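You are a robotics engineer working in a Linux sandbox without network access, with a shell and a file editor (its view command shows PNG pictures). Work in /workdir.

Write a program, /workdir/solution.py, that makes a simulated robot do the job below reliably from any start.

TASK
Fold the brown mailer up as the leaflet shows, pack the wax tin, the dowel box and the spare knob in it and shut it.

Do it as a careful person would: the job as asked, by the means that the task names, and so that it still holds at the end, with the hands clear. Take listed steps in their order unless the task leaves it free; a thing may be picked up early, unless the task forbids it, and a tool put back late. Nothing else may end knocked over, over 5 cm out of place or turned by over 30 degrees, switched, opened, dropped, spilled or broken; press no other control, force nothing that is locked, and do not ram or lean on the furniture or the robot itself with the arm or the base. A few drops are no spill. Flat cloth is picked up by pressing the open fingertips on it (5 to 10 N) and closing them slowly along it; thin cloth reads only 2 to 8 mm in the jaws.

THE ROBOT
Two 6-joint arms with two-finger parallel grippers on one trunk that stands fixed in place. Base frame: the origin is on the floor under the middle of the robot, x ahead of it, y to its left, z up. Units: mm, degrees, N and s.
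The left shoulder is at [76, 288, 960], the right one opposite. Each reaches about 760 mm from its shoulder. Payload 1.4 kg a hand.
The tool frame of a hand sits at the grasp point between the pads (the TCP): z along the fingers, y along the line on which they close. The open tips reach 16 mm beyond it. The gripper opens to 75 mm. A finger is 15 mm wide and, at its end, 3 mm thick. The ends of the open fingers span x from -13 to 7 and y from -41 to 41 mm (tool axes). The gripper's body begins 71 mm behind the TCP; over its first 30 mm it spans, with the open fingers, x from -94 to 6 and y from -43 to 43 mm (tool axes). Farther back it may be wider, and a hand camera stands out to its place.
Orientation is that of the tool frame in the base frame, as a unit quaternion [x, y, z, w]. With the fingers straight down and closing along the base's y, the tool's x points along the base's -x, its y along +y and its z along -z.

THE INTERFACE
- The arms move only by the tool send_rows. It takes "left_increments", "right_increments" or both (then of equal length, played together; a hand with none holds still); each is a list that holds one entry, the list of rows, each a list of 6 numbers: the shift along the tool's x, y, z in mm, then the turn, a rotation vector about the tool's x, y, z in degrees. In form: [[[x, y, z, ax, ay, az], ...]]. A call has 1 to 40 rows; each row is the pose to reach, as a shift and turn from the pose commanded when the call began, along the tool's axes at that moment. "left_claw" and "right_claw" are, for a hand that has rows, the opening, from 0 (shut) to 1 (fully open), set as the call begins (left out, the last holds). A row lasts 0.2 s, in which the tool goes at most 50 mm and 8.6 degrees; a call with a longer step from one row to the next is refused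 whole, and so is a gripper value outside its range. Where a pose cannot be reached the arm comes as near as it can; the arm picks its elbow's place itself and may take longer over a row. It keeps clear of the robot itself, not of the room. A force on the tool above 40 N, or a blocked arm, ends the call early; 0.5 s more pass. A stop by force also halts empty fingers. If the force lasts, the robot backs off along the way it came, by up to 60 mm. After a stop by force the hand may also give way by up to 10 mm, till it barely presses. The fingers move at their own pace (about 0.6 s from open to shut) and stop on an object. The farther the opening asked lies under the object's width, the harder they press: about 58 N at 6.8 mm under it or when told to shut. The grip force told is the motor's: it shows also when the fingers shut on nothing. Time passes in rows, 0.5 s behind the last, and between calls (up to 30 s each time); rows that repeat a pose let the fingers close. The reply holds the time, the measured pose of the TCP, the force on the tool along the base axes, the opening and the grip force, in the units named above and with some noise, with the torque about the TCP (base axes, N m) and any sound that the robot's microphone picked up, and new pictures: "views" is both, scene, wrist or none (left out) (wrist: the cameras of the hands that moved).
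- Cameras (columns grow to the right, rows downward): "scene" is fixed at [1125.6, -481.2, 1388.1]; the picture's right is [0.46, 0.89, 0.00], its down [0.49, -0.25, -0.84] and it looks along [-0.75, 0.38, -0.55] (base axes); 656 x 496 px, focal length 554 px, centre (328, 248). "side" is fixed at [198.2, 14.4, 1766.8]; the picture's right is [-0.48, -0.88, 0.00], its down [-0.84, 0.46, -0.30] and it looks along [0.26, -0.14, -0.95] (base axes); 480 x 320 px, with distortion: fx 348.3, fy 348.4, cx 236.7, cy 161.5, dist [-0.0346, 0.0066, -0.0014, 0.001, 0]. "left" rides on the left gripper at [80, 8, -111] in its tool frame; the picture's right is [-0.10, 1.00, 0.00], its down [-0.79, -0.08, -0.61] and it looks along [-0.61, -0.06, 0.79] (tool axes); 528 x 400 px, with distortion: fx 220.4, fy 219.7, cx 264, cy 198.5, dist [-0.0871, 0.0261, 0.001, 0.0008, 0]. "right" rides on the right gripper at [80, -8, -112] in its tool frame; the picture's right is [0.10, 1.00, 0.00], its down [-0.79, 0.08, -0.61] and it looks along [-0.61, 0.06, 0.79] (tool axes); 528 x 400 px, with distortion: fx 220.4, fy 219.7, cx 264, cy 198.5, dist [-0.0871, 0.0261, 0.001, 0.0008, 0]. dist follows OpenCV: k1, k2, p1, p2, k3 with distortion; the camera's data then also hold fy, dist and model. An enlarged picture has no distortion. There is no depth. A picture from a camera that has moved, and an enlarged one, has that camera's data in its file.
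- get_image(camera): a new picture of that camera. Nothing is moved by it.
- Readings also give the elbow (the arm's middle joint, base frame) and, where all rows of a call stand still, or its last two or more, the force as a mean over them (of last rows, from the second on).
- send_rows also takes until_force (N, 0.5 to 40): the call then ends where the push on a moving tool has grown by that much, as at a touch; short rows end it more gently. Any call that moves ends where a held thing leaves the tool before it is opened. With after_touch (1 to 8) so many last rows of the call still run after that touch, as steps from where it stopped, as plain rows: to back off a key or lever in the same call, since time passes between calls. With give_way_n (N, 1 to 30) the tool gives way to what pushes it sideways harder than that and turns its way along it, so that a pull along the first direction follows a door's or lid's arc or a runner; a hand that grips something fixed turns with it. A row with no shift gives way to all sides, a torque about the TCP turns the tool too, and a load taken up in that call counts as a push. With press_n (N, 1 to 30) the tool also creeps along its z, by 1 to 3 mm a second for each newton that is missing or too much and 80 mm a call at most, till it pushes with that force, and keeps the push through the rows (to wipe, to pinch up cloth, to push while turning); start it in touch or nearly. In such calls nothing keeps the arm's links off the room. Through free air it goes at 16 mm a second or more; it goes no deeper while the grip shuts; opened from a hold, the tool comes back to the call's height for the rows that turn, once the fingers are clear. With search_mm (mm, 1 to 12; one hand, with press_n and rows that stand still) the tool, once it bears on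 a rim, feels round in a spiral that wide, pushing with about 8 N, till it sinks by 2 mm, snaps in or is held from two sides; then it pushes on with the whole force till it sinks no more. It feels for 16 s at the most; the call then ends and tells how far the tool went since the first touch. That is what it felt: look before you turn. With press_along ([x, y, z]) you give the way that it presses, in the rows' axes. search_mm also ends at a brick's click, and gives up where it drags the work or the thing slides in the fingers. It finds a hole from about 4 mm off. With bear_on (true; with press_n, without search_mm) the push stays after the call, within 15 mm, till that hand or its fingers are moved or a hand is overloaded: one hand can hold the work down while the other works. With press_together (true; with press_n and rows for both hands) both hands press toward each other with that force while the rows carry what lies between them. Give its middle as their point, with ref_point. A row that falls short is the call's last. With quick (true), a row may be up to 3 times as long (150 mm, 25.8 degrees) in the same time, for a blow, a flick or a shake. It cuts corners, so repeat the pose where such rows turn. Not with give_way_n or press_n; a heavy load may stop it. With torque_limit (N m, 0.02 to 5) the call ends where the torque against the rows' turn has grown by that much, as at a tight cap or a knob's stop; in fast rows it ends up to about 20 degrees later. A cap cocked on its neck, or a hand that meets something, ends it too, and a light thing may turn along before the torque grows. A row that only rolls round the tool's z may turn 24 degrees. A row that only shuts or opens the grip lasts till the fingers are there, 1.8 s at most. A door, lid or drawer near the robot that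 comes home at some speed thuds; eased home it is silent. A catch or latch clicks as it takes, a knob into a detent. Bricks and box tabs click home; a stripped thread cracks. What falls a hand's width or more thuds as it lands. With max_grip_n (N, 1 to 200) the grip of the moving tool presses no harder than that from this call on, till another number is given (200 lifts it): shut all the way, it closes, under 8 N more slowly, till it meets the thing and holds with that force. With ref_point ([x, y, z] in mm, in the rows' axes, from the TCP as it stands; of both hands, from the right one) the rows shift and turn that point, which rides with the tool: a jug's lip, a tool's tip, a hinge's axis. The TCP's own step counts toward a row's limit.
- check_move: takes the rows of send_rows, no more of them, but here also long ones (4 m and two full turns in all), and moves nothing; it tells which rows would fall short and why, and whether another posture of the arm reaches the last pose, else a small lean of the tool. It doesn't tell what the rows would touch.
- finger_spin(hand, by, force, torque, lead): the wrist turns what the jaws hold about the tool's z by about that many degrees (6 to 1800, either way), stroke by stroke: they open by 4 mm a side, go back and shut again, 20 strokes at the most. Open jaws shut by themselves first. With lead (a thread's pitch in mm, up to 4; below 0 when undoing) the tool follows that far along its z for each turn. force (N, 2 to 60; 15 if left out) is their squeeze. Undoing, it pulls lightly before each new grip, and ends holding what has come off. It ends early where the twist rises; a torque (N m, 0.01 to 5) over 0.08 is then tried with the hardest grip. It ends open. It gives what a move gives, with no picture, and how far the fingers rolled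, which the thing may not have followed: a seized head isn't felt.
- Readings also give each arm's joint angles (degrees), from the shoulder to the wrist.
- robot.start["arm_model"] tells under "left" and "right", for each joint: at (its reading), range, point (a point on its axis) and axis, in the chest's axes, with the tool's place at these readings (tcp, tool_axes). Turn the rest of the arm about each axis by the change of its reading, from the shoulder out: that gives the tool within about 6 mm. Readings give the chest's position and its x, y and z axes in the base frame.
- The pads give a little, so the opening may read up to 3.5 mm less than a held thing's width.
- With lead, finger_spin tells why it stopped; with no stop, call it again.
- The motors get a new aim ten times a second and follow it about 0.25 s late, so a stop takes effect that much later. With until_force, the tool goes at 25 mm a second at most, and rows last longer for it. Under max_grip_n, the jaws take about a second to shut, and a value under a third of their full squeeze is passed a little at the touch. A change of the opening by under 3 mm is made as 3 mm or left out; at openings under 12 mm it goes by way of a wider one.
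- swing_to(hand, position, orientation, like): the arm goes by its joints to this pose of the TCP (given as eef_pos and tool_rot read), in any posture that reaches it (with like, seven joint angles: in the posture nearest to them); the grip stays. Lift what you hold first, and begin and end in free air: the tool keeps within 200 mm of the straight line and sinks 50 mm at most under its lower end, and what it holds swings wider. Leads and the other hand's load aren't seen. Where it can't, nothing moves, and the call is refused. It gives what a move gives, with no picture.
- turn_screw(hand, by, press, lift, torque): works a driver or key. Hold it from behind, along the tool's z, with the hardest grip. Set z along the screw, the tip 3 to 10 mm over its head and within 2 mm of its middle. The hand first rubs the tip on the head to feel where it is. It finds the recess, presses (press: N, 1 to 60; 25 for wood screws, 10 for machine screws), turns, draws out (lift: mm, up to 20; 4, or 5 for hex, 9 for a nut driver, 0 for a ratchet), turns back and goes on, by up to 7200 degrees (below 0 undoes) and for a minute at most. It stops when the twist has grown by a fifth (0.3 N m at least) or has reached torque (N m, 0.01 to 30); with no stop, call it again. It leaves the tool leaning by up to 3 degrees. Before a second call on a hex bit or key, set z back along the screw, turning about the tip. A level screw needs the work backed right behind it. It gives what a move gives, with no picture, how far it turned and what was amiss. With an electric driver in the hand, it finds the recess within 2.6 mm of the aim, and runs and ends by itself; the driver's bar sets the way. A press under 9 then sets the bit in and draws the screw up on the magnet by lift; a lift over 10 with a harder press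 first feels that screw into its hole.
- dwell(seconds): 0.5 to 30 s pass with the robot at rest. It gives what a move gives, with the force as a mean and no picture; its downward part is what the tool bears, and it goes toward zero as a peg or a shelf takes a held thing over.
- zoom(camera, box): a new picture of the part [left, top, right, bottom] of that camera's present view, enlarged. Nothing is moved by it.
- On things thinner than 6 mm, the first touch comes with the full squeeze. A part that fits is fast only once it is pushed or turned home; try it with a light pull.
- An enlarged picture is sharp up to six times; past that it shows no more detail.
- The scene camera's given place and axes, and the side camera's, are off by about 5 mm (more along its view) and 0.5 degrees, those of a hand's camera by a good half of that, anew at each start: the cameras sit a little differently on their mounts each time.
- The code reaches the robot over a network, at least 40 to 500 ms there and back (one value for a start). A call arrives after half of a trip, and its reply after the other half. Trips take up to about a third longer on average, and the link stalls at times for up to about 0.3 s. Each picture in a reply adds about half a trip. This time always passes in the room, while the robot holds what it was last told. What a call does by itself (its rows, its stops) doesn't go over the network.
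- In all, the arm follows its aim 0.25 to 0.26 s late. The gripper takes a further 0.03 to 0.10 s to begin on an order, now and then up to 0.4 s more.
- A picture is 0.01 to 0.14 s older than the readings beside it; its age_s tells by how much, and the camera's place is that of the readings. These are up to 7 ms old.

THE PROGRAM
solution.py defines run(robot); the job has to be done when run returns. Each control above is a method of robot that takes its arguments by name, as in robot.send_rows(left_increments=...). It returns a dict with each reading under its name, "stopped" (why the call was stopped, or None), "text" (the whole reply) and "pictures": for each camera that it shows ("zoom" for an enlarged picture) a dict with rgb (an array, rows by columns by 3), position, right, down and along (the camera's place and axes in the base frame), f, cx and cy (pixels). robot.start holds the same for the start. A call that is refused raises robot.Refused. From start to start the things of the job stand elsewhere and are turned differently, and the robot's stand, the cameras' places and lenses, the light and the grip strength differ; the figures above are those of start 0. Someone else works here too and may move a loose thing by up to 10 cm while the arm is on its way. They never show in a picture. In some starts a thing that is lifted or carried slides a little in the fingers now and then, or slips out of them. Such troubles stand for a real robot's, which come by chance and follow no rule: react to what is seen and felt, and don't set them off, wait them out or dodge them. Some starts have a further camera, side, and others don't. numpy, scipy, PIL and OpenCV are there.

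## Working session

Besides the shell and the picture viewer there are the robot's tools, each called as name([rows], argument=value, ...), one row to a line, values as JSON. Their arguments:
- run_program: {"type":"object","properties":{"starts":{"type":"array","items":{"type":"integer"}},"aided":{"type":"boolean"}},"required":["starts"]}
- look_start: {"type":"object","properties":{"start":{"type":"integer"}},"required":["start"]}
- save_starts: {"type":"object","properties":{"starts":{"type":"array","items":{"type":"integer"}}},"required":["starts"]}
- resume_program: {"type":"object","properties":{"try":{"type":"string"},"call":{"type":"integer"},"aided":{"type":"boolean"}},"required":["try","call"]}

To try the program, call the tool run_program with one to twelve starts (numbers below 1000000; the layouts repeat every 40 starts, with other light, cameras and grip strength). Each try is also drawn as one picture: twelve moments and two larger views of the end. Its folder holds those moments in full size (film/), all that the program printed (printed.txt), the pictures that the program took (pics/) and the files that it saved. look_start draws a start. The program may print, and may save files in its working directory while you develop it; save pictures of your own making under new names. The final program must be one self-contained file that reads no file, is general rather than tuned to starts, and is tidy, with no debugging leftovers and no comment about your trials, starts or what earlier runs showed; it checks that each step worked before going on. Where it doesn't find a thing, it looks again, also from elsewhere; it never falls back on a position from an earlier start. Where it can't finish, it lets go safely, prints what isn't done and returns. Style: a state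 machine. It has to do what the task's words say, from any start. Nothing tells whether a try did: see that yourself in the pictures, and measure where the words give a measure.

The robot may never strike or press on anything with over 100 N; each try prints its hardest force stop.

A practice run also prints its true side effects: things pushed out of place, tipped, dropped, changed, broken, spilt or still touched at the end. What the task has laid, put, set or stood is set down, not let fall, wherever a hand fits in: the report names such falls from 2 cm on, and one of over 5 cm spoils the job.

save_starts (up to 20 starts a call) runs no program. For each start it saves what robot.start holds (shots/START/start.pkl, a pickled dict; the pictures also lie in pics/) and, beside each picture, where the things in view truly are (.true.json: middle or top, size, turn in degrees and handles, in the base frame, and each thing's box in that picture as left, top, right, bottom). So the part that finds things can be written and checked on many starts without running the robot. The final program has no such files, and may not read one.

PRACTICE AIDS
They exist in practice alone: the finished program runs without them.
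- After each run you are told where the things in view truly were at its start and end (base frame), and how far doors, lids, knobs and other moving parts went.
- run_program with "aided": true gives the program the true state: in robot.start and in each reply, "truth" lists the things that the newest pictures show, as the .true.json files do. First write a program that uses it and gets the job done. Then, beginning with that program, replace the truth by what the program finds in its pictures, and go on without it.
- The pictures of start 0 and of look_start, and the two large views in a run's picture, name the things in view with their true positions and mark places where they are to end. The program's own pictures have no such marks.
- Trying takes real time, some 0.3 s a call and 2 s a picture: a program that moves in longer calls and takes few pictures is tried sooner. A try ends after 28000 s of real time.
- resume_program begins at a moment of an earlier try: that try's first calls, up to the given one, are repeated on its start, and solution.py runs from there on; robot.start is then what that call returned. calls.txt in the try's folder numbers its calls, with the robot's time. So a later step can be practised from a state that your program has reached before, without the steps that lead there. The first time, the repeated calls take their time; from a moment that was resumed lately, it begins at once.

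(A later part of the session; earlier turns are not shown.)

```bash
cd /workdir
cat dev/h2.py; cat src/20_sight.py src/26_eyes.py src/24_things.py
```

```text
from sol import *
def loadall(f):
    out=[]
    with open(f,'rb') as h:
        while True:
            try: out.append(pickle.load(h))
            except EOFError: return out
def sight_of(d):
    p=dict(d['picture']); p['rgb']=cv2.imdecode(p['rgb'],1); s=Sight(d['camera'],p,d['tint']); s.position,s.axes=d['pose']; s.rgb=cv2.undistort(p['rgb'],s.lens,vec(*p.get('dist',[0]*5))); return s
if __name__=='__main__':
    L=loadall('/workdir/runs/060_start3/cal.pkl'); T=L[-1]['truth']; m=true_mailer({'brown mailer':T['brown mailer']}); m.state[:2]-=(7,0)
    acc={1:[],-1:[]}
    for d in L[8:]:
        s=sight_of(d['sight']); mm=copy.deepcopy(m); aim_roughly(mm,s,3); fit(mm,[s],doubt(.01,.01),ROUGH_SLACK,(20,12,8,5,3,2,2))
        for side in (1,-1):
            P=grid(np.arange(-60,60,.2),side*np.arange(80,220,.2),[1.6])[:,[1,0,2]]; px=s.project(m.box.origin+P@m.box.axes.T)
            if (px>0).all() and (px<s.tint.shape[::-1]).all():
                dist=np.linalg.norm(m.box.at(side*150,0)-s.position)/s.lens[0,0]
                acc[side].append((dist,cv2.remap(s.rgb,px.reshape(600,700,2).astype(np.float32),None,cv2.INTER_CUBIC).astype(float)))
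    A=sorted(acc[1]+acc[-1],key=lambda a:a[0])[:24]; im=np.median([a[1]/a[1].mean() for a in A],0); im=np.clip(im*130,0,255).astype(np.uint8)[...,::-1].copy()
    for x in (90.9,95.7,149.8,154.6,207.7): cv2.line(im,(int((x-80)*5),0),(int((x-80)*5),25),(0,0,255))
    cv2.imwrite('/tmp/m.png',im); print(len(A),A[0][0],A[-1][0])


# ------------------------------------------------------------------ pictures

CARD_TINT = .17  # by how much the card is browner than the table
GREY_TINT = -.12  # what is less brown than this is neither card nor table


def grid(*ranges):
    """All combinations of the values in these ranges, one in each row."""
    return np.stack(np.meshgrid(*ranges, indexing='ij'), -1).reshape(-1, len(ranges))


def around(middle, reach, step):
    count = int(np.ceil(reach / step))
    return middle + step * np.arange(-count, count + 1)


def ramp(values, zero, one):
    return np.clip((values - zero) / (one - zero), 0, 1)


def sample(image, pixels, outside=0.):
    """The image's values at these pixels."""
    flat = pixels.reshape(-1, 2).astype(np.float32)
    rows = np.concatenate([flat, np.zeros((-len(flat) % 1024, 2), np.float32)]).reshape(-1, 1024, 2)
    values = cv2.remap(image, rows, None, cv2.INTER_LINEAR, borderValue=outside)
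    return values.ravel()[:len(flat)].reshape(pixels.shape[:-1])


class Sight:
    """An undistorted picture, whose colours are told as logarithms against the table's."""

    def __init__(self, camera, picture, table_tint=None):
        self.camera, self.position = camera, vec(*picture['position'])
        self.axes = Rotation.from_matrix(np.array([picture[axis] for axis in ('right', 'down', 'along')]).T).as_matrix()
        self.lens = np.array([[picture['f'], 0, picture['cx'] - .5],
                              [0, picture.get('fy', picture['f']), picture['cy'] - .5], [0, 0, 1]])
        rgb = cv2.undistort(np.ascontiguousarray(picture['rgb']), self.lens, vec(*picture.get('dist', [0] * 5)))
        red, green, blue = cv2.split(np.log(cv2.GaussianBlur(rgb.astype(np.float32), (0, 0), .8) + 4))
        light, red, yellow = (red + green + blue) / 3, red - green, green - blue
        tint = 1.5 * red + .5 * yellow
        self.table_tint = self.commonest_tint(tint, light) if table_tint is None else table_tint
        table = (abs(tint - self.table_tint) < .04) & (light > 3.8)
        self.light, self.red, self.yellow = (
            image - (float(np.median(image[table])) if table.any() else 0.) for image in (light, red, yellow))
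        self.tint = tint - float(self.table_tint)
        self.card = np.where(self.tint > GREY_TINT, 2 * ramp(self.tint, .04, .13) - 1, np.float32(0))

    def commonest_tint(self, tint, light):
        """The table's tint: that which, together with the card's, covers most of the table."""
        pixels = self.project(grid(np.arange(320, 660, 6), np.arange(-500, 500, 6), [TABLE]))
        tints = sample(tint, pixels)[sample(light, pixels) > 3.8]
        levels = np.arange(-.1, .8, .005)[:, None]
        count = lambda level: np.exp(-((tints - level) / .025) ** 2).sum(1)
        return levels[np.argmax(count(levels) + .7 * count(levels + CARD_TINT)), 0]

    def nudge(self, by):
        self.position, self.axes = self.position + by[:3], spin(by[3:]) @ self.axes

    def project(self, points):
        rays = (points - self.position) @ (self.axes @ self.lens.T)
        return rays[..., :2] / np.maximum(rays[..., 2:], 1e-3)

    def rays(self, pixels):
        """The lines of sight through these pixels, each 1 mm deep."""
        return np.c_[pixels, np.ones(len(pixels))] @ (self.axes @ np.linalg.inv(self.lens)).T


def sweep(evidence, xs, ys, yaws):
    """The best of these places for a thing, and its score there.

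    Each piece of evidence is a sight, an image of it, points of the thing and their weights.
    """
    shifts, best = grid(xs, ys, [TABLE]).astype(np.float32), (-np.inf, None)
    for yaw in yaws:
        turn, scores = spin(yaw * Z), np.zeros(len(shifts))
        for sight, image, points, weights in evidence:
            matrix = sight.axes @ sight.lens.T
            rays = (((shifts - sight.position) @ matrix).astype(np.float32)[:, None]
                    + (points @ turn.T @ matrix).astype(np.float32))
            scores += sample(image, rays[..., :2] / np.maximum(rays[..., 2:], 1e-3)) @ weights
        if scores.max() > best[0]:
            best = scores.max(), Place(*shifts[np.argmax(scores), :2], yaw)
    return best[1], best[0]


# ------------------------------------------------------------------ the cameras and their calibration

ARM_DOUBT = np.r_[[2] * 6, 4, 4, 4, 2, 2, 2, [1] * 6, 3, 3, 3, .4, .4, .4]  # as Arm.errors
STAND_DOUBT = np.r_[[1e-3] * 18, 5, 5, 9, .5, .5, .5]
ROUGH_SLACK = vec(10, 10, 10, 3, 3, 3)
SCATTER = vec(.4, .4, .4, .07, .07, .07)  # what is left of a camera's error when all of these are known

# A camera's place as it is given, and the hand that carries it.
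Mount = namedtuple('Mount', 'camera position axes tcp tool sensitivity')
# A camera's place in the blank's frame as a picture shows it, and the root of the information on that.
Fix = namedtuple('Fix', 'mount position axes weight')


def leaning(camera, lean, sideways=0):
    """The hand leaned toward its camera; its jaws are level unless it also leans sideways."""
    return spin(camera * Z) @ spin(lean * Y) @ spin(sideways * X) @ upright(0)


def viewpoint(target, distance, axes):
    """The aim from which a hand's camera sees the target past the fingers."""
    return Aim(target - axes @ (distance * vec(-sin(16), 0, cos(16)) + vec(80, 0, -127)), axes)


class Eyes:
    """Takes the pictures, and learns from the flat blank where the cameras and the hands truly are."""

    def __init__(self, rig):
        self.rig, self.tints = rig, {}
        self.stands = [camera for camera in rig.robot.start['pictures'] if camera not in HANDS]
        self.errors = {camera: np.zeros(24) for camera in self.stands}
        self.errors.update({hand: arm.errors for hand, arm in rig.arms.items()})

    def true_pose(self, mount):
        errors = self.errors[mount.camera]
        error = mount.sensitivity @ errors[:18]
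        twist = spin(error[3:])
        return (mount.tcp + error[:3] + twist @ (mount.position - mount.tcp + mount.tool @ errors[18:21]),
                twist @ spin(mount.tool @ errors[21:]) @ mount.axes)

    def develop(self, camera, picture):
        sight = Sight(camera, picture, self.tints.get(camera))
        self.tints[camera] = sight.table_tint
        carrier = ((*self.rig.read_pose(camera), self.rig.arms[camera].sensitivity(self.rig.joints(camera)))
                   if camera in HANDS else (sight.position, sight.axes, np.zeros((6, 18))))
        sight.mount = Mount(camera, sight.position, sight.axes, *carrier)
        sight.position, sight.axes = self.true_pose(sight.mount)
        return sight

    def take(self, camera):
        return self.develop(camera, self.rig.call('get_image', camera=camera)['pictures'][camera])

    def take_close(self, camera, points):
        """An enlarged picture of these points and their surroundings, or a whole one if they fill it."""
        lens = self.rig.robot.start['pictures'][camera]
        position, axes = lens['position'], np.array([lens['right'], lens['down'], lens['along']]).T
        if camera in HANDS:
            tcp, tool = self.rig.pose(camera)
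            first = self.rig.read_pose(camera, self.rig.robot.start)
            position, axes = tcp + tool @ first[1].T @ (position - first[0]), tool @ first[1].T @ axes
        rays = (points - position) @ axes
        pixels = lens['f'] * rays[:, :2] / np.maximum(rays[:, 2:], 1) + (lens['cx'], lens['cy'])
        margin, size = 55 * lens['f'] / np.median(rays[:, 2]), vec(*lens['rgb'].shape[1::-1])
        low, high = np.clip(pixels.min(0) - margin, 0, size), np.clip(pixels.max(0) + margin, 0, size)
        if (high - low).min() < 30 or ((high - low) / size).max() > .85:
            return self.take(camera)
        reply = self.rig.call('zoom', camera=camera, box=[int(edge) for edge in (*low, *high)])
        return self.develop(camera, reply['pictures']['zoom'])

    @staticmethod
    def fix(blank, sight, turn):
        """Where the sight's camera is, told by the blank's outline; None if that isn't clear."""
        blank = copy.deepcopy(blank)
        if turn:
            aim_roughly(blank, sight, turn)
        information = fit(blank, [sight], doubt(.01, .01), ROUGH_SLACK, (20, 12, 8, 5, 3, 2, 2))[-6:, -6:]
        votes, _ = agreement(blank, [sight])
        if len(votes) < 50 or votes.mean() < .5:
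            return None
        scatter = np.linalg.inv(information + 1e-6 * np.eye(6)) + np.diag(SCATTER ** 2)
        return Fix(sight.mount, blank.box.local(sight.position), blank.box.axes.T @ sight.axes,
                   np.linalg.inv(np.linalg.cholesky(scatter)))

    def adjust(self, blank, fixes):
        """Finds the errors, and the blank's place, that explain the fixes. Returns how far off each stays."""
        cameras = list(self.errors)
        prior = np.concatenate([[1e-4] * 3] + [(ARM_DOUBT if camera in HANDS else STAND_DOUBT) ** -2.
                                               for camera in cameras])
        for turn in range(6):
            known = np.concatenate([np.zeros(3), *self.errors.values()])
            information, pull, misses = np.diag(prior), -prior * known, []
            for fix in fixes:
                mount, box = fix.mount, blank.box
                position, axes = self.true_pose(mount)
                miss = fix.weight @ np.r_[box.at(*fix.position) - position, turn_of(box.axes @ fix.axes @ axes.T)]
                lever, slopes = np.eye(6), np.zeros((6, len(prior)))
                lever[:3, 3:] = -skew(position - mount.tcp) * RAD
                slopes[:2, :2], slopes[:, 2] = -np.eye(2), -np.r_[np.cross(Z, position - box.origin) * RAD, Z]
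                first = 3 + 24 * cameras.index(mount.camera)
                slopes[:, first:first + 24] = np.c_[lever @ mount.sensitivity, block_diag(mount.tool, mount.tool)]
                slopes = fix.weight @ slopes
                misses.append(np.linalg.norm(miss))
                trust = 1 / (1 + (misses[-1] / 4) ** 2) if turn > 1 else 1
                information += trust * slopes.T @ slopes
                pull += trust * slopes.T @ miss
            step = np.linalg.solve(information, pull)
            blank.state[:3] += step[:3]
            for errors, change in zip(self.errors.values(), step[3:].reshape(-1, 24)):
                errors += change
        return np.array(misses)


def tour(rig, hand, target, count=17):
    """Views of the target from postures of the arm that are as unlike each other as can be, in a handy order."""
    aims, postures = [], []
    for camera, lean, sideways, distance in grid(np.arange(55, 200, 18), (-10, 8, 26, 42), (-24, 0, 24), (235, 330)):
        aim = viewpoint(target, distance, leaning(camera * OUTWARD[hand], lean, sideways))
        (q,), margin = rig.postures(hand, [aim])
        middles, radii = rig.arms[hand].balls(q, OPEN)
        if (margin > 14 and (middles[:, 2] - radii).min() > TABLE + 45
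                and rig.room(hand, q, OPEN, rig.obstacles).min() > 40):
            aims.append(aim)
            postures.append(q)
    apart = cdist(postures, postures)
    chosen = [int(np.argmin(cdist([rig.joints(hand)], postures)))]
    while len(chosen) < min(count, len(aims)):
        chosen.append(int(np.argmax(apart[chosen].min(0))))
    order = [chosen.pop(0)]
    while chosen:
        order.append(chosen.pop(np.argmin(apart[order[-1], chosen])))
    return [aims[k] for k in order]


# ------------------------------------------------------------------ seeing the other things

TIN, DOWELS, KNOB = 'wax tin', 'dowel box', 'spare knob'


def patch(inside, outside, height):
    """Points and weights that score 1 where a colour fills the inside and is missing from the outside."""
    points = np.concatenate([inside, outside])
    return (np.c_[points, np.full(len(points), height)],
            np.r_[np.full(len(inside), 1 / len(inside)), np.full(len(outside), -1 / len(outside))])


def rings(*radii):
    return [(radius * cos(angle), radius * sin(angle)) for radius in radii for angle in range(0, 360, 30)]


def whiteness(sight):
    return ramp(-sight.tint, .05, .15) * ramp(sight.light, -.2, .3)


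def marks(name, sight):
    """The colours that the top of a thing shows in this sight, and where it shows them."""
    if name == TIN:
        return [(sight, ramp(-sight.red, .15, .45), *patch(rings(15, 20), rings(26, 31), 20))]
    if name == KNOB:
        reddish = ramp(sight.red - .5 * sight.yellow, .08, .2)
        return [(sight, reddish, *patch(rings(7, 14), rings(20, 26), 16))]
    lengthwise = np.linspace(-27, 27, 7)
    stripe, stripe_rim = grid(lengthwise, (12, 16)), np.r_[grid(lengthwise, (5, 23)), grid((-37, -33, 33, 37), (12, 16))]
    label, label_rim = grid(lengthwise, (-16, -5, 6)), np.r_[grid(lengthwise, (-23, 14)), grid((-34, 34), (-14, -5, 4))]
    return [(sight, ramp(-sight.yellow, .35, .7), *patch(stripe, stripe_rim, 20)),
            (sight, whiteness(sight) / 2, *patch(label, label_rim, 20))]


def find_thing(name, sights, near=None, reach=130):
    """The thing's place, on the whole table or near a point, or None."""
    evidence = [mark for sight in sights for mark in marks(name, sight)]
    xs, ys = ((np.arange(170, 800, 7), np.arange(-600, 600, 7)) if near is None else
              (around(near[0], reach, 5), around(near[1], reach, 5)))
    place, _ = sweep(evidence, xs, ys, range(0, 360, 20) if name == DOWELS else [0])
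    for reach, step in ((10, 2.5), (3, .75)):
        yaws = around(place.yaw, 2 * reach, 2 * step) if name == DOWELS else [0]
        place, score = sweep(evidence, around(place.origin[0], reach, step), around(place.origin[1], reach, step), yaws)
    return place if score > .45 else None


def bare_table(sight):
    """1 where the sight shows the table, and -1 where it shows the floor or something else as grey."""
    return ((abs(sight.tint) < .08) & (sight.light > -.7)).astype(np.float32) - (sight.tint < GREY_TINT)


def find_edge(sights):
    """The x of the table's near edge."""
    ys = np.arange(-480, 481, 20)
    points, weights = patch(grid((4, 12, 24), ys), grid((-4, -12, -24), ys), 0)
    evidence = [(sight, bare_table(sight), points, weights) for sight in sights]
    return sweep(evidence, np.arange(120, 400, 2), [0], [0])[0].origin[0]


def on_leaflet(across, up):
    """Points on the leaflet, a white A3 card that leans back by 30 degrees."""
    return grid(across, up) @ vec((0, 1, 0), (sin(30), 0, cos(30)))


def find_leaflet(sights):
    """Points that cover the leaflet, which is told by its foot on the table; none if it isn't seen."""
    across = np.linspace(-195, 195, 11)
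    face = on_leaflet(across, (6, 16, 40, 120))
    table = np.r_[grid((-22, -8), across, [0]), grid((0, 15), (-235, -222, 222, 235), [0])]
    points = np.r_[face, table]
    signs = np.r_[np.ones(len(face)), -np.ones(len(table))] / len(points)
    evidence = [(sight, whiteness(sight) - bare_table(sight).clip(0), points, signs) for sight in sights]
    place, _ = sweep(evidence, np.arange(450, 950, 12), np.arange(-300, 300, 30), range(-25, 26, 5))
    x, y, _ = place.origin
    place, score = sweep(evidence, around(x, 15, 3), around(y, 40, 8), around(place.yaw, 6, 1.5))
    cover = on_leaflet(np.linspace(-215, 215, 19), np.linspace(0, 300, 13))
    return place.origin + cover @ place.axes.T if score > .4 else np.zeros((0, 3))
```

run_program(starts=[41,44,45,47,48,50,51,53], aided=true)

```text
start 41: the program ran to its end; ended at 1089 s after 560 calls; force stops 1, the hardest at 40 N; side effects: none; picture: runs/073_start41/film.png
truly, at the start (base frame, mm): brown mailer middle [357.0, 21.0, 741.0], turned -74.0 degrees; wax tin middle [319.0, 395.0, 750.0], turned -96.0 degrees; brown mailer inside top [361.0, 22.0, 742.0], turned -74.0 degrees; dowel box middle [384.0, -274.0, 750.0], turned -131.0 degrees; spare knob middle [288.0, -211.0, 751.0], turned -2.0 degrees; brown mailer right front ear middle [312.0, -115.0, 741.0], turned to -0.0 degrees (shut 90.0, open 0.0); brown mailer right outer wall middle [392.0, -97.0, 741.0], turned to 0.0 degrees (shut 90.0, open 0.0); brown mailer right wall top middle [400.0, -125.0, 741.0], turned to 0.0 degrees (shut 90.0, open 0.0); brown mailer right inner wall middle [408.0, -152.0, 741.0], turned to 0.0 degrees (shut 90.0, open 0.0); brown mailer left outer wall middle [322.0, 139.0, 741.0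], turned to 0.0 degrees (shut 90.0, open 0.0); brown mailer left wall top middle [314.0, 167.0, 741.0], turned to 0.0 degrees (shut 90.0, open 0.0); brown mailer front wall middle [278.0, -2.0, 741.0], turned to 0.0 degrees (shut 90.0, open 0.0); brown mailer left front ear middle [246.0, 111.0, 741.0], turned to -0.0 degrees (shut 90.0, open 0.0); brown mailer left inner wall middle [306.0, 195.0, 741.0], turned to 0.0 degrees (shut 90.0, open 0.0); brown mailer left back ear middle [402.0, 157.0, 741.0], turned to 0.0 degrees (shut 90.0, open 0.0); brown mailer right back ear middle [469.0, -69.0, 741.0], turned to 0.0 degrees (shut 90.0, open 0.0)
truly, at the end (base frame, mm): brown mailer middle [388.0, 3.0, 741.0], turned -99.0 degrees; wax tin middle [407.0, 37.0, 752.0], turned -76.0 degrees; brown mailer inside top [392.0, 2.0, 742.0], turned -99.0 degrees; dowel box middle [381.0, -39.0, 752.0], turned 171.0 degrees; spare knob middle [364.0, 10.0, 753.0], turned -57.0 degrees; brown mailer right wall top middle [373.0, -90.0, 795.0], turned to 88.7 degrees (shut 90.0, open 0.0); brown mailer right front ear middle [342.0, -85.0, 767.0], turned to 89.5 degrees (shut 90.0, open 0.0); brown mailer left wall top middle [403.0, 95.0, 795.0], turned to 88.9 degrees (shut 90.0, open 0.0); brown mailer right lid wing middle [373.0, -80.0, 773.0], turned to 100.8 degrees (shut 90.0, open 0.0); brown mailer right outer wall middle [373.0, -92.0, 768.0], turned to 89.5 degrees (shut 90.0, open 0.0); brown mailer right inner wall middle [374.0, -87.0, 769.0], turned to 90.5 degrees (shut 90.0, open 0.0); brown mailer left front ear middle [372.0, 100.0, 767.0], turned to 89.5 degrees (shut 90.0, open 0.0); brown mailer right back ear middle [404.0, -95.0, 766.0], turned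 to 89.5 degrees (shut 90.0, open 0.0); brown mailer lid middle [388.0, 3.0, 793.0], turned to 90.7 degrees (shut 90.0, open 0.0); brown mailer left lid wing middle [400.0, 85.0, 773.0], turned to 101.6 degrees (shut 90.0, open 0.0); brown mailer left outer wall middle [404.0, 97.0, 768.0], turned to 89.5 degrees (shut 90.0, open 0.0)
truly, parts that move: brown mailer right front ear turns from 90 (shut) to 0 (open) degrees: -0 at the start, -13.1 to 155 on the way, 89.5 at the end; brown mailer right outer wall turns from 90 (shut) to 0 (open) degrees: 0 at the start, -2 to 90.4 on the way, 89.5 at the end; brown mailer right wall top turns from 90 (shut) to 0 (open) degrees: 0 at the start, -0.4 to 101.6 on the way, 88.7 at the end; brown mailer right inner wall turns from 90 (shut) to 0 (open) degrees: 0 at the start, 0 to 108.4 on the way, 90.5 at the end; brown mailer left outer wall turns from 90 (shut) to 0 (open) degrees: 0 at the start, 0 to 90.5 on the way, 89.5 at the end; brown mailer left wall top turns from 90 (shut) to 0 (open) degrees: 0 at the start, -0.1 to 100.6 on the way, 88.9 at the end; brown mailer front wall turns from 90 (shut) to 0 (open) degrees: 0 at the start, -24.1 to 147.1 on the way, 89 at the end; brown mailer left front ear turns from 90 (shut) to 0 (open) degrees: -0 at the start, -13.1 to 152.2 on the way, 89.5 at the end
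In "raise_front": a move was stopped (stopped in row 7 (left hand): the force on the tool passed its limit at 40 N (the readings are from after the stop); the commanded pose is now the measured one).
The mailer is folded, packed and shut.

start 44: the program ran to its end; ended at 960 s after 525 calls; force stops 0; side effects: none; picture: runs/073_start44/film.png
truly, at the start (base frame, mm): brown mailer middle [392.0, 44.0, 741.0], turned 125.0 degrees; wax tin middle [360.0, 245.0, 750.0], turned -159.0 degrees; brown mailer inside top [388.0, 42.0, 742.0], turned 125.0 degrees; dowel box middle [417.0, -445.0, 750.0], turned 20.0 degrees; spare knob middle [466.0, -310.0, 751.0], turned -145.0 degrees; brown mailer left lid wing middle [317.0, -140.0, 741.0], turned to 0.0 degrees (shut 90.0, open 0.0); brown mailer right back ear middle [257.0, 94.0, 741.0], turned to 0.0 degrees (shut 90.0, open 0.0); brown mailer left back ear middle [393.0, -99.0, 741.0], turned to 0.0 degrees (shut 90.0, open 0.0); brown mailer right lid wing middle [193.0, 36.0, 741.0], turned to 0.0 degrees (shut 90.0, open 0.0); brown mailer back wall middle [324.0, -4.0, 741.0], turned to -0.0 degrees (shut 90.0, open 0.0); brown mailer right outer wall middle [321.0, 145.0, 741.0], turned to 0.0 degrees (shut 90.0, open 0.0); brown mailer right wall top middle [304.0, 169.0, 741.0], turned to 0.0 degrees (shut 90.0, open 0.0); brown mailer lid middle [257.0, -51.0, 741.0], turned to -0.0 degrees (shut 90.0, open 0.0); brown mailer right inner wall middle [288.0, 192.0, 741.0], turned to 0.0 degrees (shut 90.0, open 0.0); brown mailer tuck flap middle [192.0, -96.0, 741.0], turned to -0.0 degrees (shut 90.0, open 0.0); brown mailer left inner wall middle [496.0, -105.0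, 741.0], turned to 0.0 degrees (shut 90.0, open 0.0)
truly, at the end (base frame, mm): brown mailer middle [372.0, -3.0, 741.0], turned -95.0 degrees; wax tin middle [390.0, 32.0, 752.0], turned -90.0 degrees; brown mailer inside top [376.0, -3.0, 742.0], turned -95.0 degrees; spare knob middle [346.0, 1.0, 753.0], turned -176.0 degrees; brown mailer right inner wall middle [362.0, -115.0, 796.0], turned to 63.3 degrees (shut 90.0, open 0.0); brown mailer right wall top middle [360.0, -138.0, 780.0], turned to 43.6 degrees (shut 90.0, open 0.0); brown mailer left wall top middle [380.0, 91.0, 795.0], turned to 87.7 degrees (shut 90.0, open 0.0); brown mailer right front ear middle [332.0, -94.0, 767.0], turned to 88.4 degrees (shut 90.0, open 0.0); brown mailer right lid wing middle [363.0, -86.0, 773.0], turned to 99.7 degrees (shut 90.0, open 0.0); brown mailer right outer wall middle [362.0, -118.0, 759.0], turned to 42.7 degrees (shut 90.0, open 0.0); brown mailer right back ear middle [395.0, -99.0, 766.0], turned to 88.3 degrees (shut 90.0, open 0.0); brown mailer left front ear middle [348.0, 93.0, 767.0], turned to 89.5 degrees (shut 90.0, open 0.0); brown mailer lid middle [372.0, -3.0, 793.0], turned to 90.7 degrees (shut 90.0, open 0.0); brown mailer left lid wing middle [378.0, 80.0, 773.0], turned to 102.4 degrees (shut 90.0, open 0.0); brown mailer left outer wall middle [380.0, 93.0, 768.0], turned to 89.5 degrees (shut 90.0, open 0.0); brown mailer left inner wall middle [380.0, 88.0, 769.0], turned to 91.6 degrees (shut 90.0, open 0.0)
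truly, parts that move: brown mailer left lid wing turns from 90 (shut) to 0 (open) degrees: 0 at the start, -0.1 to 172 on the way, 102.4 at the end; brown mailer right back ear turns from 90 (shut) to 0 (open) degrees: 0 at the start, -3.4 to 150.5 on the way, 88.3 at the end; brown mailer left back ear turns from 90 (shut) to 0 (open) degrees: 0 at the start, 0 to 153.5 on the way, 89.5 at the end; brown mailer right lid wing turns from 90 (shut) to 0 (open) degrees: 0 at the start, -0.2 to 167.7 on the way, 99.7 at the end; brown mailer back wall turns from 90 (shut) to 0 (open) degrees: -0 at the start, -0 to 143.5 on the way, 91.4 at the end; brown mailer right outer wall turns from 90 (shut) to 0 (open) degrees: 0 at the start, -2.1 to 90.5 on the way, 42.7 at the end; brown mailer right wall top turns from 90 (shut) to 0 (open) degrees: 0 at the start, -0.4 to 76.7 on the way, 43.6 at the end; brown mailer lid turns from 90 (shut) to 0 (open) degrees: -0 at the start, -34.2 to 90.7 on the way, 90.7 at the end
The mailer is folded, packed and shut.

start 45: the program ran to its end; ended at 371 s after 211 calls; force stops 0; side effects: none; picture: runs/073_start45/film.png
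truly, at the start (base frame, mm): brown mailer middle [371.0, -173.0, 741.0], turned 63.0 degrees; wax tin middle [505.0, 35.0, 750.0], turned -41.0 degrees; brown mailer inside top [368.0, -171.0, 742.0], turned 63.0 degrees; dowel box middle [341.0, -465.0, 750.0], turned -55.0 degrees; spare knob middle [234.0, -462.0, 751.0], turned -177.0 degrees; brown mailer right lid wing middle [270.0, -2.0, 741.0], turned to 0.0 degrees (shut 90.0, open 0.0); brown mailer right back ear middle [351.0, -31.0, 741.0], turned to 0.0 degrees (shut 90.0, open 0.0); brown mailer lid middle [224.0, -99.0, 741.0], turned to -0.0 degrees (shut 90.0, open 0.0); brown mailer back wall middle [297.0, -135.0, 741.0], turned to -0.0 degrees (shut 90.0, open 0.0); brown mailer left wall top middle [303.0, -309.0, 741.0], turned to 0.0 degrees (shut 90.0, open 0.0); brown mailer left inner wall middle [290.0, -335.0, 741.0], turned to 0.0 degrees (shut 90.0, open 0.0); brown mailer tuck flap middle [153.0, -63.0, 741.0], turned to -0.0 degrees (shut 90.0, open 0.0); brown mailer left back ear middle [245.0, -241.0, 741.0], turned to 0.0 degrees (shut 90.0, open 0.0); brown mailer left outer wall middle [316.0, -283.0, 741.0], turned to -0.0 degrees (shut 90.0, open 0.0); brown mailer right outer wall middle [426.0, -63.0, 741.0], turned to -0.0 degrees (shut 90.0, open 0.0); brown mailer right wall top middle [439.0, -36.0, 741.0], turned to 0.0 degrees (shut 90.0, open 0.0)
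truly, at the end (base frame, mm): brown mailer middle [371.0, -173.0, 741.0], turned 63.0 degrees; wax tin middle [505.0, 35.0, 750.0], turned -41.0 degrees; brown mailer inside top [368.0, -171.0, 742.0], turned 63.0 degrees; dowel box middle [341.0, -465.0, 750.0], turned -55.0 degrees; spare knob middle [234.0, -462.0, 751.0], turned -177.0 degrees; brown mailer back wall middle [297.0, -135.0, 741.0], turned to -0.0 degrees (shut 90.0, open 0.0); brown mailer lid middle [224.0, -99.0, 741.0], turned to -0.0 degrees (shut 90.0, open 0.0); brown mailer left back ear middle [245.0, -241.0, 741.0], turned to 0.0 degrees (shut 90.0, open 0.0); brown mailer left lid wing middle [174.0, -194.0, 741.0], turned to 0.0 degrees (shut 90.0, open 0.0); brown mailer left outer wall middle [316.0, -283.0, 741.0], turned to -0.0 degrees (shut 90.0, open 0.0); brown mailer right back ear middle [351.0, -31.0, 741.0], turned to 0.0 degrees (shut 90.0, open 0.0); brown mailer left wall top middle [303.0, -309.0, 741.0], turned to 0.0 degrees (shut 90.0, open 0.0); brown mailer right lid wing middle [270.0, -2.0, 741.0], turned to 0.0 degrees (shut 90.0, open 0.0); brown mailer front wall middle [445.0, -210.0, 741.0], turned to 0.0 degrees (shut 90.0, open 0.0); brown mailer right outer wall middle [426.0, -63.0, 741.0], turned to -0.0 degrees (shut 90.0, open 0.0); brown mailer tuck flap middle [153.0, -63.0, 741.0], turned to -0.0 degrees (shut 90.0, open 0.0)
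truly, parts that move: brown mailer right lid wing turns from 90 (shut) to 0 (open) degrees: 0 at the start, 0 to 0 on the way, 0 at the end; brown mailer right back ear turns from 90 (shut) to 0 (open) degrees: 0 at the start, 0 to 0 on the way, 0 at the end; brown mailer lid turns from 90 (shut) to 0 (open) degrees: -0 at the start, -0 to -0 on the way, -0 at the end; brown mailer back wall turns from 90 (shut) to 0 (open) degrees: -0 at the start, -0 to -0 on the way, -0 at the end; brown mailer left wall top turns from 90 (shut) to 0 (open) degrees: 0 at the start, 0 to 0 on the way, 0 at the end; brown mailer left inner wall turns from 90 (shut) to 0 (open) degrees: 0 at the start, 0 to 0 on the way, 0 at the end; brown mailer tuck flap turns from 90 (shut) to 0 (open) degrees: -0 at the start, -0 to -0 on the way, -0 at the end; brown mailer left back ear turns from 90 (shut) to 0 (open) degrees: 0 at the start, 0 to 0 on the way, 0 at the end
In "calibrate": a move was stopped (out of reach).
In "calibrate": a move was stopped (out of reach).
In "calibrate": a move was stopped (out of reach).
Not done: could not calibrate the arms; the mailer is not packed and shut.

start 47: the program ran to its end; ended at 1089 s after 561 calls; force stops 0; side effects: none; picture: runs/073_start47/film.png
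truly, at the start (base frame, mm): brown mailer middle [393.0, 86.0, 741.0], turned -160.0 degrees; wax tin middle [467.0, 322.0, 750.0], turned 144.0 degrees; brown mailer inside top [394.0, 82.0, 742.0], turned -160.0 degrees; dowel box middle [355.0, -351.0, 750.0], turned -78.0 degrees; spare knob middle [249.0, -172.0, 751.0], turned 2.0 degrees; brown mailer front wall middle [364.0, 163.0, 741.0], turned to 0.0 degrees (shut 90.0, open 0.0); brown mailer right lid wing middle [349.0, -108.0, 741.0], turned to 0.0 degrees (shut 90.0, open 0.0); brown mailer right front ear middle [254.0, 121.0, 741.0], turned to -0.0 degrees (shut 90.0, open 0.0); brown mailer left front ear middle [475.0, 203.0, 741.0], turned to -0.0 degrees (shut 90.0, open 0.0); brown mailer tuck flap middle [477.0, -143.0, 741.0], turned to -0.0 degrees (shut 90.0, open 0.0); brown mailer lid middle [450.0, -69.0, 741.0], turned to -0.0 degrees (shut 90.0, open 0.0); brown mailer right back ear middle [310.0, -31.0, 741.0], turned to 0.0 degrees (shut 90.0, open 0.0); brown mailer right outer wall middle [277.0, 43.0, 741.0], turned to -0.0 degrees (shut 90.0, open 0.0); brown mailer left outer wall middle [508.0, 128.0, 741.0], turned to -0.0 degrees (shut 90.0, open 0.0); brown mailer back wall middle [421.0, 8.0, 741.0], turned to -0.0 degrees (shut 90.0, open 0.0); brown mailer right wall top middle [250.0, 33.0, 741.0], turned to 0.0 degrees (shut 90.0, open 0.0)
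truly, at the end (base frame, mm): brown mailer middle [393.0, 1.0, 741.0], turned -100.0 degrees; wax tin middle [415.0, 33.0, 752.0], turned 163.0 degrees; brown mailer inside top [397.0, 0.0, 742.0], turned -100.0 degrees; dowel box middle [386.0, -41.0, 752.0], turned -9.0 degrees; spare knob middle [369.0, 7.0, 753.0], turned -54.0 degrees; brown mailer right wall top middle [376.0, -91.0, 795.0], turned to 88.6 degrees (shut 90.0, open 0.0); brown mailer right lid wing middle [376.0, -81.0, 773.0], turned to 100.2 degrees (shut 90.0, open 0.0); brown mailer left wall top middle [410.0, 93.0, 795.0], turned to 88.1 degrees (shut 90.0, open 0.0); brown mailer right outer wall middle [376.0, -93.0, 768.0], turned to 89.5 degrees (shut 90.0, open 0.0); brown mailer right inner wall middle [377.0, -88.0, 769.0], turned to 90.6 degrees (shut 90.0, open 0.0); brown mailer lid middle [393.0, 1.0, 793.0], turned to 90.8 degrees (shut 90.0, open 0.0); brown mailer left lid wing middle [406.0, 84.0, 773.0], turned to 101.7 degrees (shut 90.0, open 0.0); brown mailer left outer wall middle [410.0, 96.0, 768.0], turned to 89.5 degrees (shut 90.0, open 0.0); brown mailer left inner wall middle [409.0, 91.0, 769.0], turned to 91.8 degrees (shut 90.0, open 0.0); brown mailer front wall middle [337.0, 11.0, 768.0], turned to 89.0 degrees (shut 90.0, open 0.0); brown mailer tuck flap middle [339.0, 11.0, 767.0], turned to 88.8 degrees (shut 90.0, open 0.0)
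truly, parts that move: brown mailer front wall turns from 90 (shut) to 0 (open) degrees: 0 at the start, -23.4 to 148.4 on the way, 89 at the end; brown mailer right lid wing turns from 90 (shut) to 0 (open) degrees: 0 at the start, -0.2 to 168.5 on the way, 100.2 at the end; brown mailer right front ear turns from 90 (shut) to 0 (open) degrees: -0 at the start, -17.4 to 153.6 on the way, 89.5 at the end; brown mailer left front ear turns from 90 (shut) to 0 (open) degrees: -0 at the start, -17.4 to 154.3 on the way, 89.5 at the end; brown mailer tuck flap turns from 90 (shut) to 0 (open) degrees: -0 at the start, -4.7 to 114.6 on the way, 88.8 at the end; brown mailer lid turns from 90 (shut) to 0 (open) degrees: -0 at the start, -34.4 to 90.8 on the way, 90.8 at the end; brown mailer right back ear turns from 90 (shut) to 0 (open) degrees: 0 at the start, -2.9 to 154.5 on the way, 89.5 at the end; brown mailer right outer wall turns from 90 (shut) to 0 (open) degrees: -0 at the start, -2.2 to 90.5 on the way, 89.5 at the end
In "pack": the dowel box is not where it was.
The mailer is folded, packed and shut.

start 48: the program ran to its end; ended at 919 s after 505 calls; force stops 0; side effects: none; picture: runs/073_start48/film.png
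truly, at the start (base frame, mm): brown mailer middle [470.0, 67.0, 741.0], turned -133.0 degrees; wax tin middle [408.0, 416.0, 750.0], turned 93.0 degrees; brown mailer inside top [473.0, 64.0, 742.0], turned -133.0 degrees; dowel box middle [474.0, -264.0, 750.0], turned -45.0 degrees; spare knob middle [385.0, -148.0, 751.0], turned -15.0 degrees; brown mailer right inner wall middle [345.0, -65.0, 741.0], turned to 0.0 degrees (shut 90.0, open 0.0); brown mailer right wall top middle [365.0, -44.0, 741.0], turned to 0.0 degrees (shut 90.0, open 0.0); brown mailer right outer wall middle [385.0, -23.0, 741.0], turned to -0.0 degrees (shut 90.0, open 0.0); brown mailer right back ear middle [448.0, -75.0, 741.0], turned to 0.0 degrees (shut 90.0, open 0.0); brown mailer right front ear middle [330.0, 37.0, 741.0], turned to -0.0 degrees (shut 90.0, open 0.0); brown mailer right lid wing middle [517.0, -126.0, 741.0], turned to 0.0 degrees (shut 90.0, open 0.0); brown mailer front wall middle [410.0, 123.0, 741.0], turned to 0.0 degrees (shut 90.0, open 0.0); brown mailer back wall middle [530.0, 10.0, 741.0], turned to -0.0 degrees (shut 90.0, open 0.0); brown mailer left front ear middle [492.0, 208.0, 741.0], turned to -0.0 degrees (shut 90.0, open 0.0); brown mailer lid middle [590.0, -47.0, 741.0], turned to -0.0 degrees (shut 90.0, open 0.0); brown mailer left outer wall middle [554.0, 156.0, 741.0], turned to -0.0 degrees (shut 90.0, open 0.0)
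truly, at the end (base frame, mm): brown mailer middle [384.0, -3.0, 741.0], turned -99.0 degrees; wax tin middle [401.0, 29.0, 752.0], turned 112.0 degrees; brown mailer inside top [388.0, -4.0, 742.0], turned -99.0 degrees; dowel box middle [372.0, -44.0, 752.0], turned -9.0 degrees; spare knob middle [358.0, 3.0, 753.0], turned -71.0 degrees; brown mailer right wall top middle [369.0, -96.0, 795.0], turned to 88.2 degrees (shut 90.0, open 0.0); brown mailer right front ear middle [338.0, -91.0, 767.0], turned to 89.5 degrees (shut 90.0, open 0.0); brown mailer left wall top middle [399.0, 89.0, 795.0], turned to 88.9 degrees (shut 90.0, open 0.0); brown mailer right lid wing middle [370.0, -85.0, 773.0], turned to 102.4 degrees (shut 90.0, open 0.0); brown mailer right outer wall middle [369.0, -98.0, 768.0], turned to 89.5 degrees (shut 90.0, open 0.0); brown mailer right inner wall middle [370.0, -93.0, 769.0], turned to 91.8 degrees (shut 90.0, open 0.0); brown mailer right back ear middle [400.0, -101.0, 766.0], turned to 89.5 degrees (shut 90.0, open 0.0); brown mailer left front ear middle [368.0, 94.0, 767.0], turned to 89.5 degrees (shut 90.0, open 0.0); brown mailer lid middle [384.0, -3.0, 793.0], turned to 90.8 degrees (shut 90.0, open 0.0); brown mailer left lid wing middle [396.0, 79.0, 773.0], turned to 102.4 degrees (shut 90.0, open 0.0); brown mailer left outer wall middle [400.0, 92.0, 768.0], turned to 89.5 degrees (shut 90.0, open 0.0)
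truly, parts that move: brown mailer right inner wall turns from 90 (shut) to 0 (open) degrees: 0 at the start, 0 to 108.5 on the way, 91.8 at the end; brown mailer right wall top turns from 90 (shut) to 0 (open) degrees: 0 at the start, -0.4 to 100.5 on the way, 88.2 at the end; brown mailer right outer wall turns from 90 (shut) to 0 (open) degrees: -0 at the start, -2.1 to 90.5 on the way, 89.5 at the end; brown mailer right back ear turns from 90 (shut) to 0 (open) degrees: 0 at the start, -3.2 to 149.8 on the way, 89.5 at the end; brown mailer right front ear turns from 90 (shut) to 0 (open) degrees: -0 at the start, -17.1 to 157 on the way, 89.5 at the end; brown mailer right lid wing turns from 90 (shut) to 0 (open) degrees: 0 at the start, -0.1 to 172 on the way, 102.4 at the end; brown mailer front wall turns from 90 (shut) to 0 (open) degrees: 0 at the start, -23.7 to 148.4 on the way, 89.1 at the end; brown mailer back wall turns from 90 (shut) to 0 (open) degrees: -0 at the start, -0.3 to 143.3 on the way, 91.3 at the end
The mailer is folded, packed and shut.

start 50: the program ran to its end; ended at 1063 s after 566 calls; force stops 2, the hardest at 40 N; side effects: none; picture: runs/073_start50/film.png
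truly, at the start (base frame, mm): brown mailer middle [408.0, -151.0, 741.0], turned -10.0 degrees; wax tin middle [356.0, 232.0, 750.0], turned 132.0 degrees; brown mailer inside top [409.0, -147.0, 742.0], turned -10.0 degrees; dowel box middle [361.0, -320.0, 750.0], turned -110.0 degrees; spare knob middle [366.0, -419.0, 751.0], turned -87.0 degrees; brown mailer left back ear middle [307.0, -49.0, 741.0], turned to 0.0 degrees (shut 90.0, open 0.0); brown mailer left lid wing middle [333.0, 33.0, 741.0], turned to 0.0 degrees (shut 90.0, open 0.0); brown mailer left wall top middle [258.0, -123.0, 741.0], turned to 0.0 degrees (shut 90.0, open 0.0); brown mailer left inner wall middle [230.0, -118.0, 741.0], turned to 0.0 degrees (shut 90.0, open 0.0); brown mailer left outer wall middle [287.0, -128.0, 741.0], turned to -0.0 degrees (shut 90.0, open 0.0); brown mailer back wall middle [423.0, -69.0, 741.0], turned to -0.0 degrees (shut 90.0, open 0.0); brown mailer lid middle [438.0, 11.0, 741.0], turned to -0.0 degrees (shut 90.0, open 0.0); brown mailer left front ear middle [277.0, -209.0, 741.0], turned to -0.0 degrees (shut 90.0, open 0.0); brown mailer tuck flap middle [452.0, 89.0, 741.0], turned to -0.0 degrees (shut 90.0, open 0.0); brown mailer front wall middle [393.0, -232.0, 741.0], turned to 0.0 degrees (shut 90.0, open 0.0); brown mailer right lid wing middle [544.0, -6.0, 741.0], turned to 0.0 degrees (shut 90.0, open 0.0)
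truly, at the end (base frame, mm): brown mailer middle [392.0, -6.0, 741.0], turned -100.0 degrees; wax tin middle [411.0, 26.0, 752.0], turned 152.0 degrees; brown mailer inside top [396.0, -7.0, 742.0], turned -100.0 degrees; dowel box middle [383.0, -48.0, 752.0], turned 170.0 degrees; spare knob middle [370.0, 0.0, 753.0], turned -128.0 degrees; brown mailer right wall top middle [376.0, -98.0, 795.0], turned to 87.1 degrees (shut 90.0, open 0.0); brown mailer right front ear middle [345.0, -93.0, 767.0], turned to 89.5 degrees (shut 90.0, open 0.0); brown mailer right lid wing middle [376.0, -88.0, 773.0], turned to 102.3 degrees (shut 90.0, open 0.0); brown mailer right outer wall middle [376.0, -100.0, 768.0], turned to 89.5 degrees (shut 90.0, open 0.0); brown mailer right inner wall middle [376.0, -95.0, 769.0], turned to 92.1 degrees (shut 90.0, open 0.0); brown mailer left wall top middle [408.0, 86.0, 795.0], turned to 88.8 degrees (shut 90.0, open 0.0); brown mailer right back ear middle [406.0, -103.0, 766.0], turned to 89.5 degrees (shut 90.0, open 0.0); brown mailer lid middle [392.0, -6.0, 793.0], turned to 90.7 degrees (shut 90.0, open 0.0); brown mailer left front ear middle [377.0, 92.0, 767.0], turned to 89.5 degrees (shut 90.0, open 0.0); brown mailer left lid wing middle [405.0, 77.0, 773.0], turned to 101.6 degrees (shut 90.0, open 0.0); brown mailer left outer wall middle [409.0, 89.0, 768.0], turned to 89.5 degrees (shut 90.0, open 0.0)
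truly, parts that move: brown mailer left back ear turns from 90 (shut) to 0 (open) degrees: 0 at the start, 0 to 151.8 on the way, 89.5 at the end; brown mailer left lid wing turns from 90 (shut) to 0 (open) degrees: 0 at the start, 0 to 171 on the way, 101.6 at the end; brown mailer left wall top turns from 90 (shut) to 0 (open) degrees: 0 at the start, -0.1 to 100.3 on the way, 88.8 at the end; brown mailer left inner wall turns from 90 (shut) to 0 (open) degrees: 0 at the start, 0 to 107.5 on the way, 90.4 at the end; brown mailer left outer wall turns from 90 (shut) to 0 (open) degrees: -0 at the start, -1.2 to 90.5 on the way, 89.5 at the end; brown mailer back wall turns from 90 (shut) to 0 (open) degrees: -0 at the start, -0.1 to 143.1 on the way, 91.4 at the end; brown mailer lid turns from 90 (shut) to 0 (open) degrees: -0 at the start, -34.3 to 90.8 on the way, 90.7 at the end; brown mailer left front ear turns from 90 (shut) to 0 (open) degrees: -0 at the start, -6.7 to 156.9 on the way, 89.5 at the end
In "pry": a move was stopped (stopped in row 2 (left hand): the force on the tool passed its limit at 40 N (the readings are from after the stop); the commanded pose is now the measured one).
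In "raise_front": a move was stopped (stopped in row 7 (left hand): the force on the tool passed its limit at 40 N (the readings are from after the stop); the commanded pose is now the measured one).
The mailer is folded, packed and shut.

start 51: the program ran to its end; ended at 1182 s after 567 calls; force stops 1, the hardest at 40 N; side effects: none; picture: runs/073_start51/film.png
truly, at the start (base frame, mm): brown mailer middle [356.0, 104.0, 741.0], turned -178.0 degrees; wax tin middle [337.0, 273.0, 750.0], turned -59.0 degrees; brown mailer inside top [356.0, 100.0, 742.0], turned -178.0 degrees; dowel box middle [577.0, -330.0, 750.0], turned -76.0 degrees; spare knob middle [388.0, -227.0, 751.0], turned -161.0 degrees; brown mailer tuck flap middle [365.0, -139.0, 741.0], turned to -0.0 degrees (shut 90.0, open 0.0); brown mailer lid middle [362.0, -60.0, 741.0], turned to -0.0 degrees (shut 90.0, open 0.0); brown mailer right lid wing middle [255.0, -66.0, 741.0], turned to 0.0 degrees (shut 90.0, open 0.0); brown mailer left lid wing middle [470.0, -58.0, 741.0], turned to 0.0 degrees (shut 90.0, open 0.0); brown mailer front wall middle [353.0, 187.0, 741.0], turned to 0.0 degrees (shut 90.0, open 0.0); brown mailer right front ear middle [235.0, 181.0, 741.0], turned to -0.0 degrees (shut 90.0, open 0.0); brown mailer right outer wall middle [233.0, 100.0, 741.0], turned to -0.0 degrees (shut 90.0, open 0.0); brown mailer right wall top middle [204.0, 99.0, 741.0], turned to -0.0 degrees (shut 90.0, open 0.0); brown mailer back wall middle [359.0, 21.0, 741.0], turned to -0.0 degrees (shut 90.0, open 0.0); brown mailer right inner wall middle [175.0, 97.0, 741.0], turned to -0.0 degrees (shut 90.0, open 0.0); brown mailer right back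 ear middle [241.0, 18.0, 741.0], turned to 0.0 degrees (shut 90.0, open 0.0)
truly, at the end (base frame, mm): brown mailer middle [376.0, 6.0, 741.0], turned -100.0 degrees; wax tin middle [397.0, 38.0, 752.0], turned -38.0 degrees; brown mailer inside top [380.0, 5.0, 742.0], turned -100.0 degrees; dowel box middle [371.0, -37.0, 752.0], turned -9.0 degrees; spare knob middle [355.0, 11.0, 753.0], turned 160.0 degrees; brown mailer right wall top middle [360.0, -86.0, 795.0], turned to 88.1 degrees (shut 90.0, open 0.0); brown mailer left wall top middle [392.0, 98.0, 795.0], turned to 89.1 degrees (shut 90.0, open 0.0); brown mailer right lid wing middle [360.0, -76.0, 773.0], turned to 100.6 degrees (shut 90.0, open 0.0); brown mailer right outer wall middle [359.0, -89.0, 768.0], turned to 89.5 degrees (shut 90.0, open 0.0); brown mailer right inner wall middle [360.0, -84.0, 769.0], turned to 91.2 degrees (shut 90.0, open 0.0); brown mailer left lid wing middle [389.0, 88.0, 773.0], turned to 102.5 degrees (shut 90.0, open 0.0); brown mailer left outer wall middle [392.0, 101.0, 768.0], turned to 89.5 degrees (shut 90.0, open 0.0); brown mailer left inner wall middle [391.0, 96.0, 769.0], turned to 90.1 degrees (shut 90.0, open 0.0); brown mailer lid middle [376.0, 6.0, 793.0], turned to 90.8 degrees (shut 90.0, open 0.0); brown mailer front wall middle [320.0, 16.0, 768.0], turned to 89.1 degrees (shut 90.0, open 0.0); brown mailer tuck flap middle [322.0, 15.0, 767.0], turned to 88.8 degrees (shut 90.0, open 0.0)
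truly, parts that move: brown mailer tuck flap turns from 90 (shut) to 0 (open) degrees: -0 at the start, -4 to 114.5 on the way, 88.8 at the end; brown mailer lid turns from 90 (shut) to 0 (open) degrees: -0 at the start, -34.4 to 90.8 on the way, 90.8 at the end; brown mailer right lid wing turns from 90 (shut) to 0 (open) degrees: 0 at the start, -0.1 to 169 on the way, 100.6 at the end; brown mailer left lid wing turns from 90 (shut) to 0 (open) degrees: 0 at the start, -0.5 to 172 on the way, 102.5 at the end; brown mailer front wall turns from 90 (shut) to 0 (open) degrees: 0 at the start, -23.7 to 145.3 on the way, 89.1 at the end; brown mailer right front ear turns from 90 (shut) to 0 (open) degrees: -0 at the start, -9.5 to 154.1 on the way, 89.5 at the end; brown mailer right outer wall turns from 90 (shut) to 0 (open) degrees: -0 at the start, -2.1 to 90.5 on the way, 89.5 at the end; brown mailer right wall top turns from 90 (shut) to 0 (open) degrees: -0 at the start, -0.4 to 100.3 on the way, 88.1 at the end
In "align": a move was stopped (stopped in row 7 (right hand): the force on the tool passed its limit at 40 N (the readings are from after the stop); the commanded pose is now the measured one).
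In "pack": the dowel box is not where it was.
The mailer is folded, packed and shut.

start 53: the program ran to its end; ended at 963 s after 572 calls; force stops 0; side effects: none; picture: runs/073_start53/film.png
truly, at the start (base frame, mm): brown mailer middle [432.0, 146.0, 741.0], turned 67.0 degrees; wax tin middle [331.0, 456.0, 750.0], turned -42.0 degrees; brown mailer inside top [429.0, 148.0, 742.0], turned 67.0 degrees; dowel box middle [550.0, -334.0, 750.0], turned -5.0 degrees; spare knob middle [385.0, -255.0, 751.0], turned 3.0 degrees; brown mailer left inner wall middle [360.0, -20.0, 741.0], turned to 0.0 degrees (shut 90.0, open 0.0); brown mailer left wall top middle [372.0, 6.0, 741.0], turned to 0.0 degrees (shut 90.0, open 0.0); brown mailer back wall middle [356.0, 179.0, 741.0], turned to -0.0 degrees (shut 90.0, open 0.0); brown mailer left lid wing middle [236.0, 114.0, 741.0], turned to 0.0 degrees (shut 90.0, open 0.0); brown mailer lid middle [281.0, 212.0, 741.0], turned to -0.0 degrees (shut 90.0, open 0.0); brown mailer left back ear middle [311.0, 70.0, 741.0], turned to 0.0 degrees (shut 90.0, open 0.0); brown mailer left outer wall middle [383.0, 33.0, 741.0], turned to 0.0 degrees (shut 90.0, open 0.0); brown mailer left front ear middle [460.0, 6.0, 741.0], turned to -0.0 degrees (shut 90.0, open 0.0); brown mailer tuck flap middle [209.0, 243.0, 741.0], turned to -0.0 degrees (shut 90.0, open 0.0); brown mailer right lid wing middle [322.0, 311.0, 741.0], turned to 0.0 degrees (shut 90.0, open 0.0); brown mailer right back ear middle [405.0, 287.0, 741.0], turned to 0.0 degrees (shut 90.0, open 0.0)
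truly, at the end (base frame, mm): brown mailer middle [404.0, 1.0, 741.0], turned -92.0 degrees; wax tin middle [331.0, 456.0, 750.0], turned -42.0 degrees; brown mailer inside top [408.0, 1.0, 742.0], turned -92.0 degrees; dowel box middle [337.0, -427.0, 750.0], turned 14.0 degrees; spare knob middle [450.0, -456.0, 751.0], turned 56.0 degrees; brown mailer tuck flap middle [464.0, -1.0, 929.0], turned to -0.0 degrees (shut 90.0, open 0.0); brown mailer right lid wing middle [459.0, -108.0, 852.0], turned to -0.3 degrees (shut 90.0, open 0.0); brown mailer left lid wing middle [465.0, 107.0, 852.0], turned to -0.2 degrees (shut 90.0, open 0.0); brown mailer right wall top middle [401.0, -93.0, 795.0], turned to 87.0 degrees (shut 90.0, open 0.0); brown mailer left wall top middle [406.0, 95.0, 795.0], turned to 89.6 degrees (shut 90.0, open 0.0); brown mailer lid middle [462.0, -1.0, 850.0], turned to -0.2 degrees (shut 90.0, open 0.0); brown mailer right outer wall middle [401.0, -95.0, 768.0], turned to 89.5 degrees (shut 90.0, open 0.0); brown mailer right inner wall middle [401.0, -90.0, 769.0], turned to 92.3 degrees (shut 90.0, open 0.0); brown mailer left outer wall middle [406.0, 97.0, 768.0], turned to 89.5 degrees (shut 90.0, open 0.0); brown mailer left inner wall middle [406.0, 92.0, 769.0], turned to 90.9 degrees (shut 90.0, open 0.0); brown mailer front wall middle [347.0, 2.0, 768.0], turned to 89.0 degrees (shut 90.0, open 0.0)
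truly, parts that move: brown mailer left inner wall turns from 90 (shut) to 0 (open) degrees: 0 at the start, 0 to 108.1 on the way, 90.9 at the end; brown mailer left wall top turns from 90 (shut) to 0 (open) degrees: 0 at the start, 0 to 103.5 on the way, 89.6 at the end; brown mailer back wall turns from 90 (shut) to 0 (open) degrees: -0 at the start, -0.7 to 143.2 on the way, 88.9 at the end; brown mailer left lid wing turns from 90 (shut) to 0 (open) degrees: 0 at the start, -0.2 to 0.3 on the way, -0.2 at the end; brown mailer lid turns from 90 (shut) to 0 (open) degrees: -0 at the start, -0.9 to 6.8 on the way, -0.2 at the end; brown mailer left back ear turns from 90 (shut) to 0 (open) degrees: 0 at the start, 0 to 151.2 on the way, 89.5 at the end; brown mailer left outer wall turns from 90 (shut) to 0 (open) degrees: 0 at the start, -0.7 to 90.5 on the way, 89.5 at the end; brown mailer left front ear turns from 90 (shut) to 0 (open) degrees: -0 at the start, -11.5 to 158.6 on the way, 89.5 at the end
In "clear": a move was stopped (stopped in row 5 (right hand): the held thing left the tool; the commanded pose is now the measured one).
In "pack": the jaws missed the thing.
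In "pack": the jaws missed the thing.
In "pack": the jaws missed the thing.
In "pack": the jaws missed the thing.
In "pack": the jaws missed the thing.
In "pack": the jaws missed the thing.
Not done: could not pack the spare knob; the mailer is not packed and shut.
```

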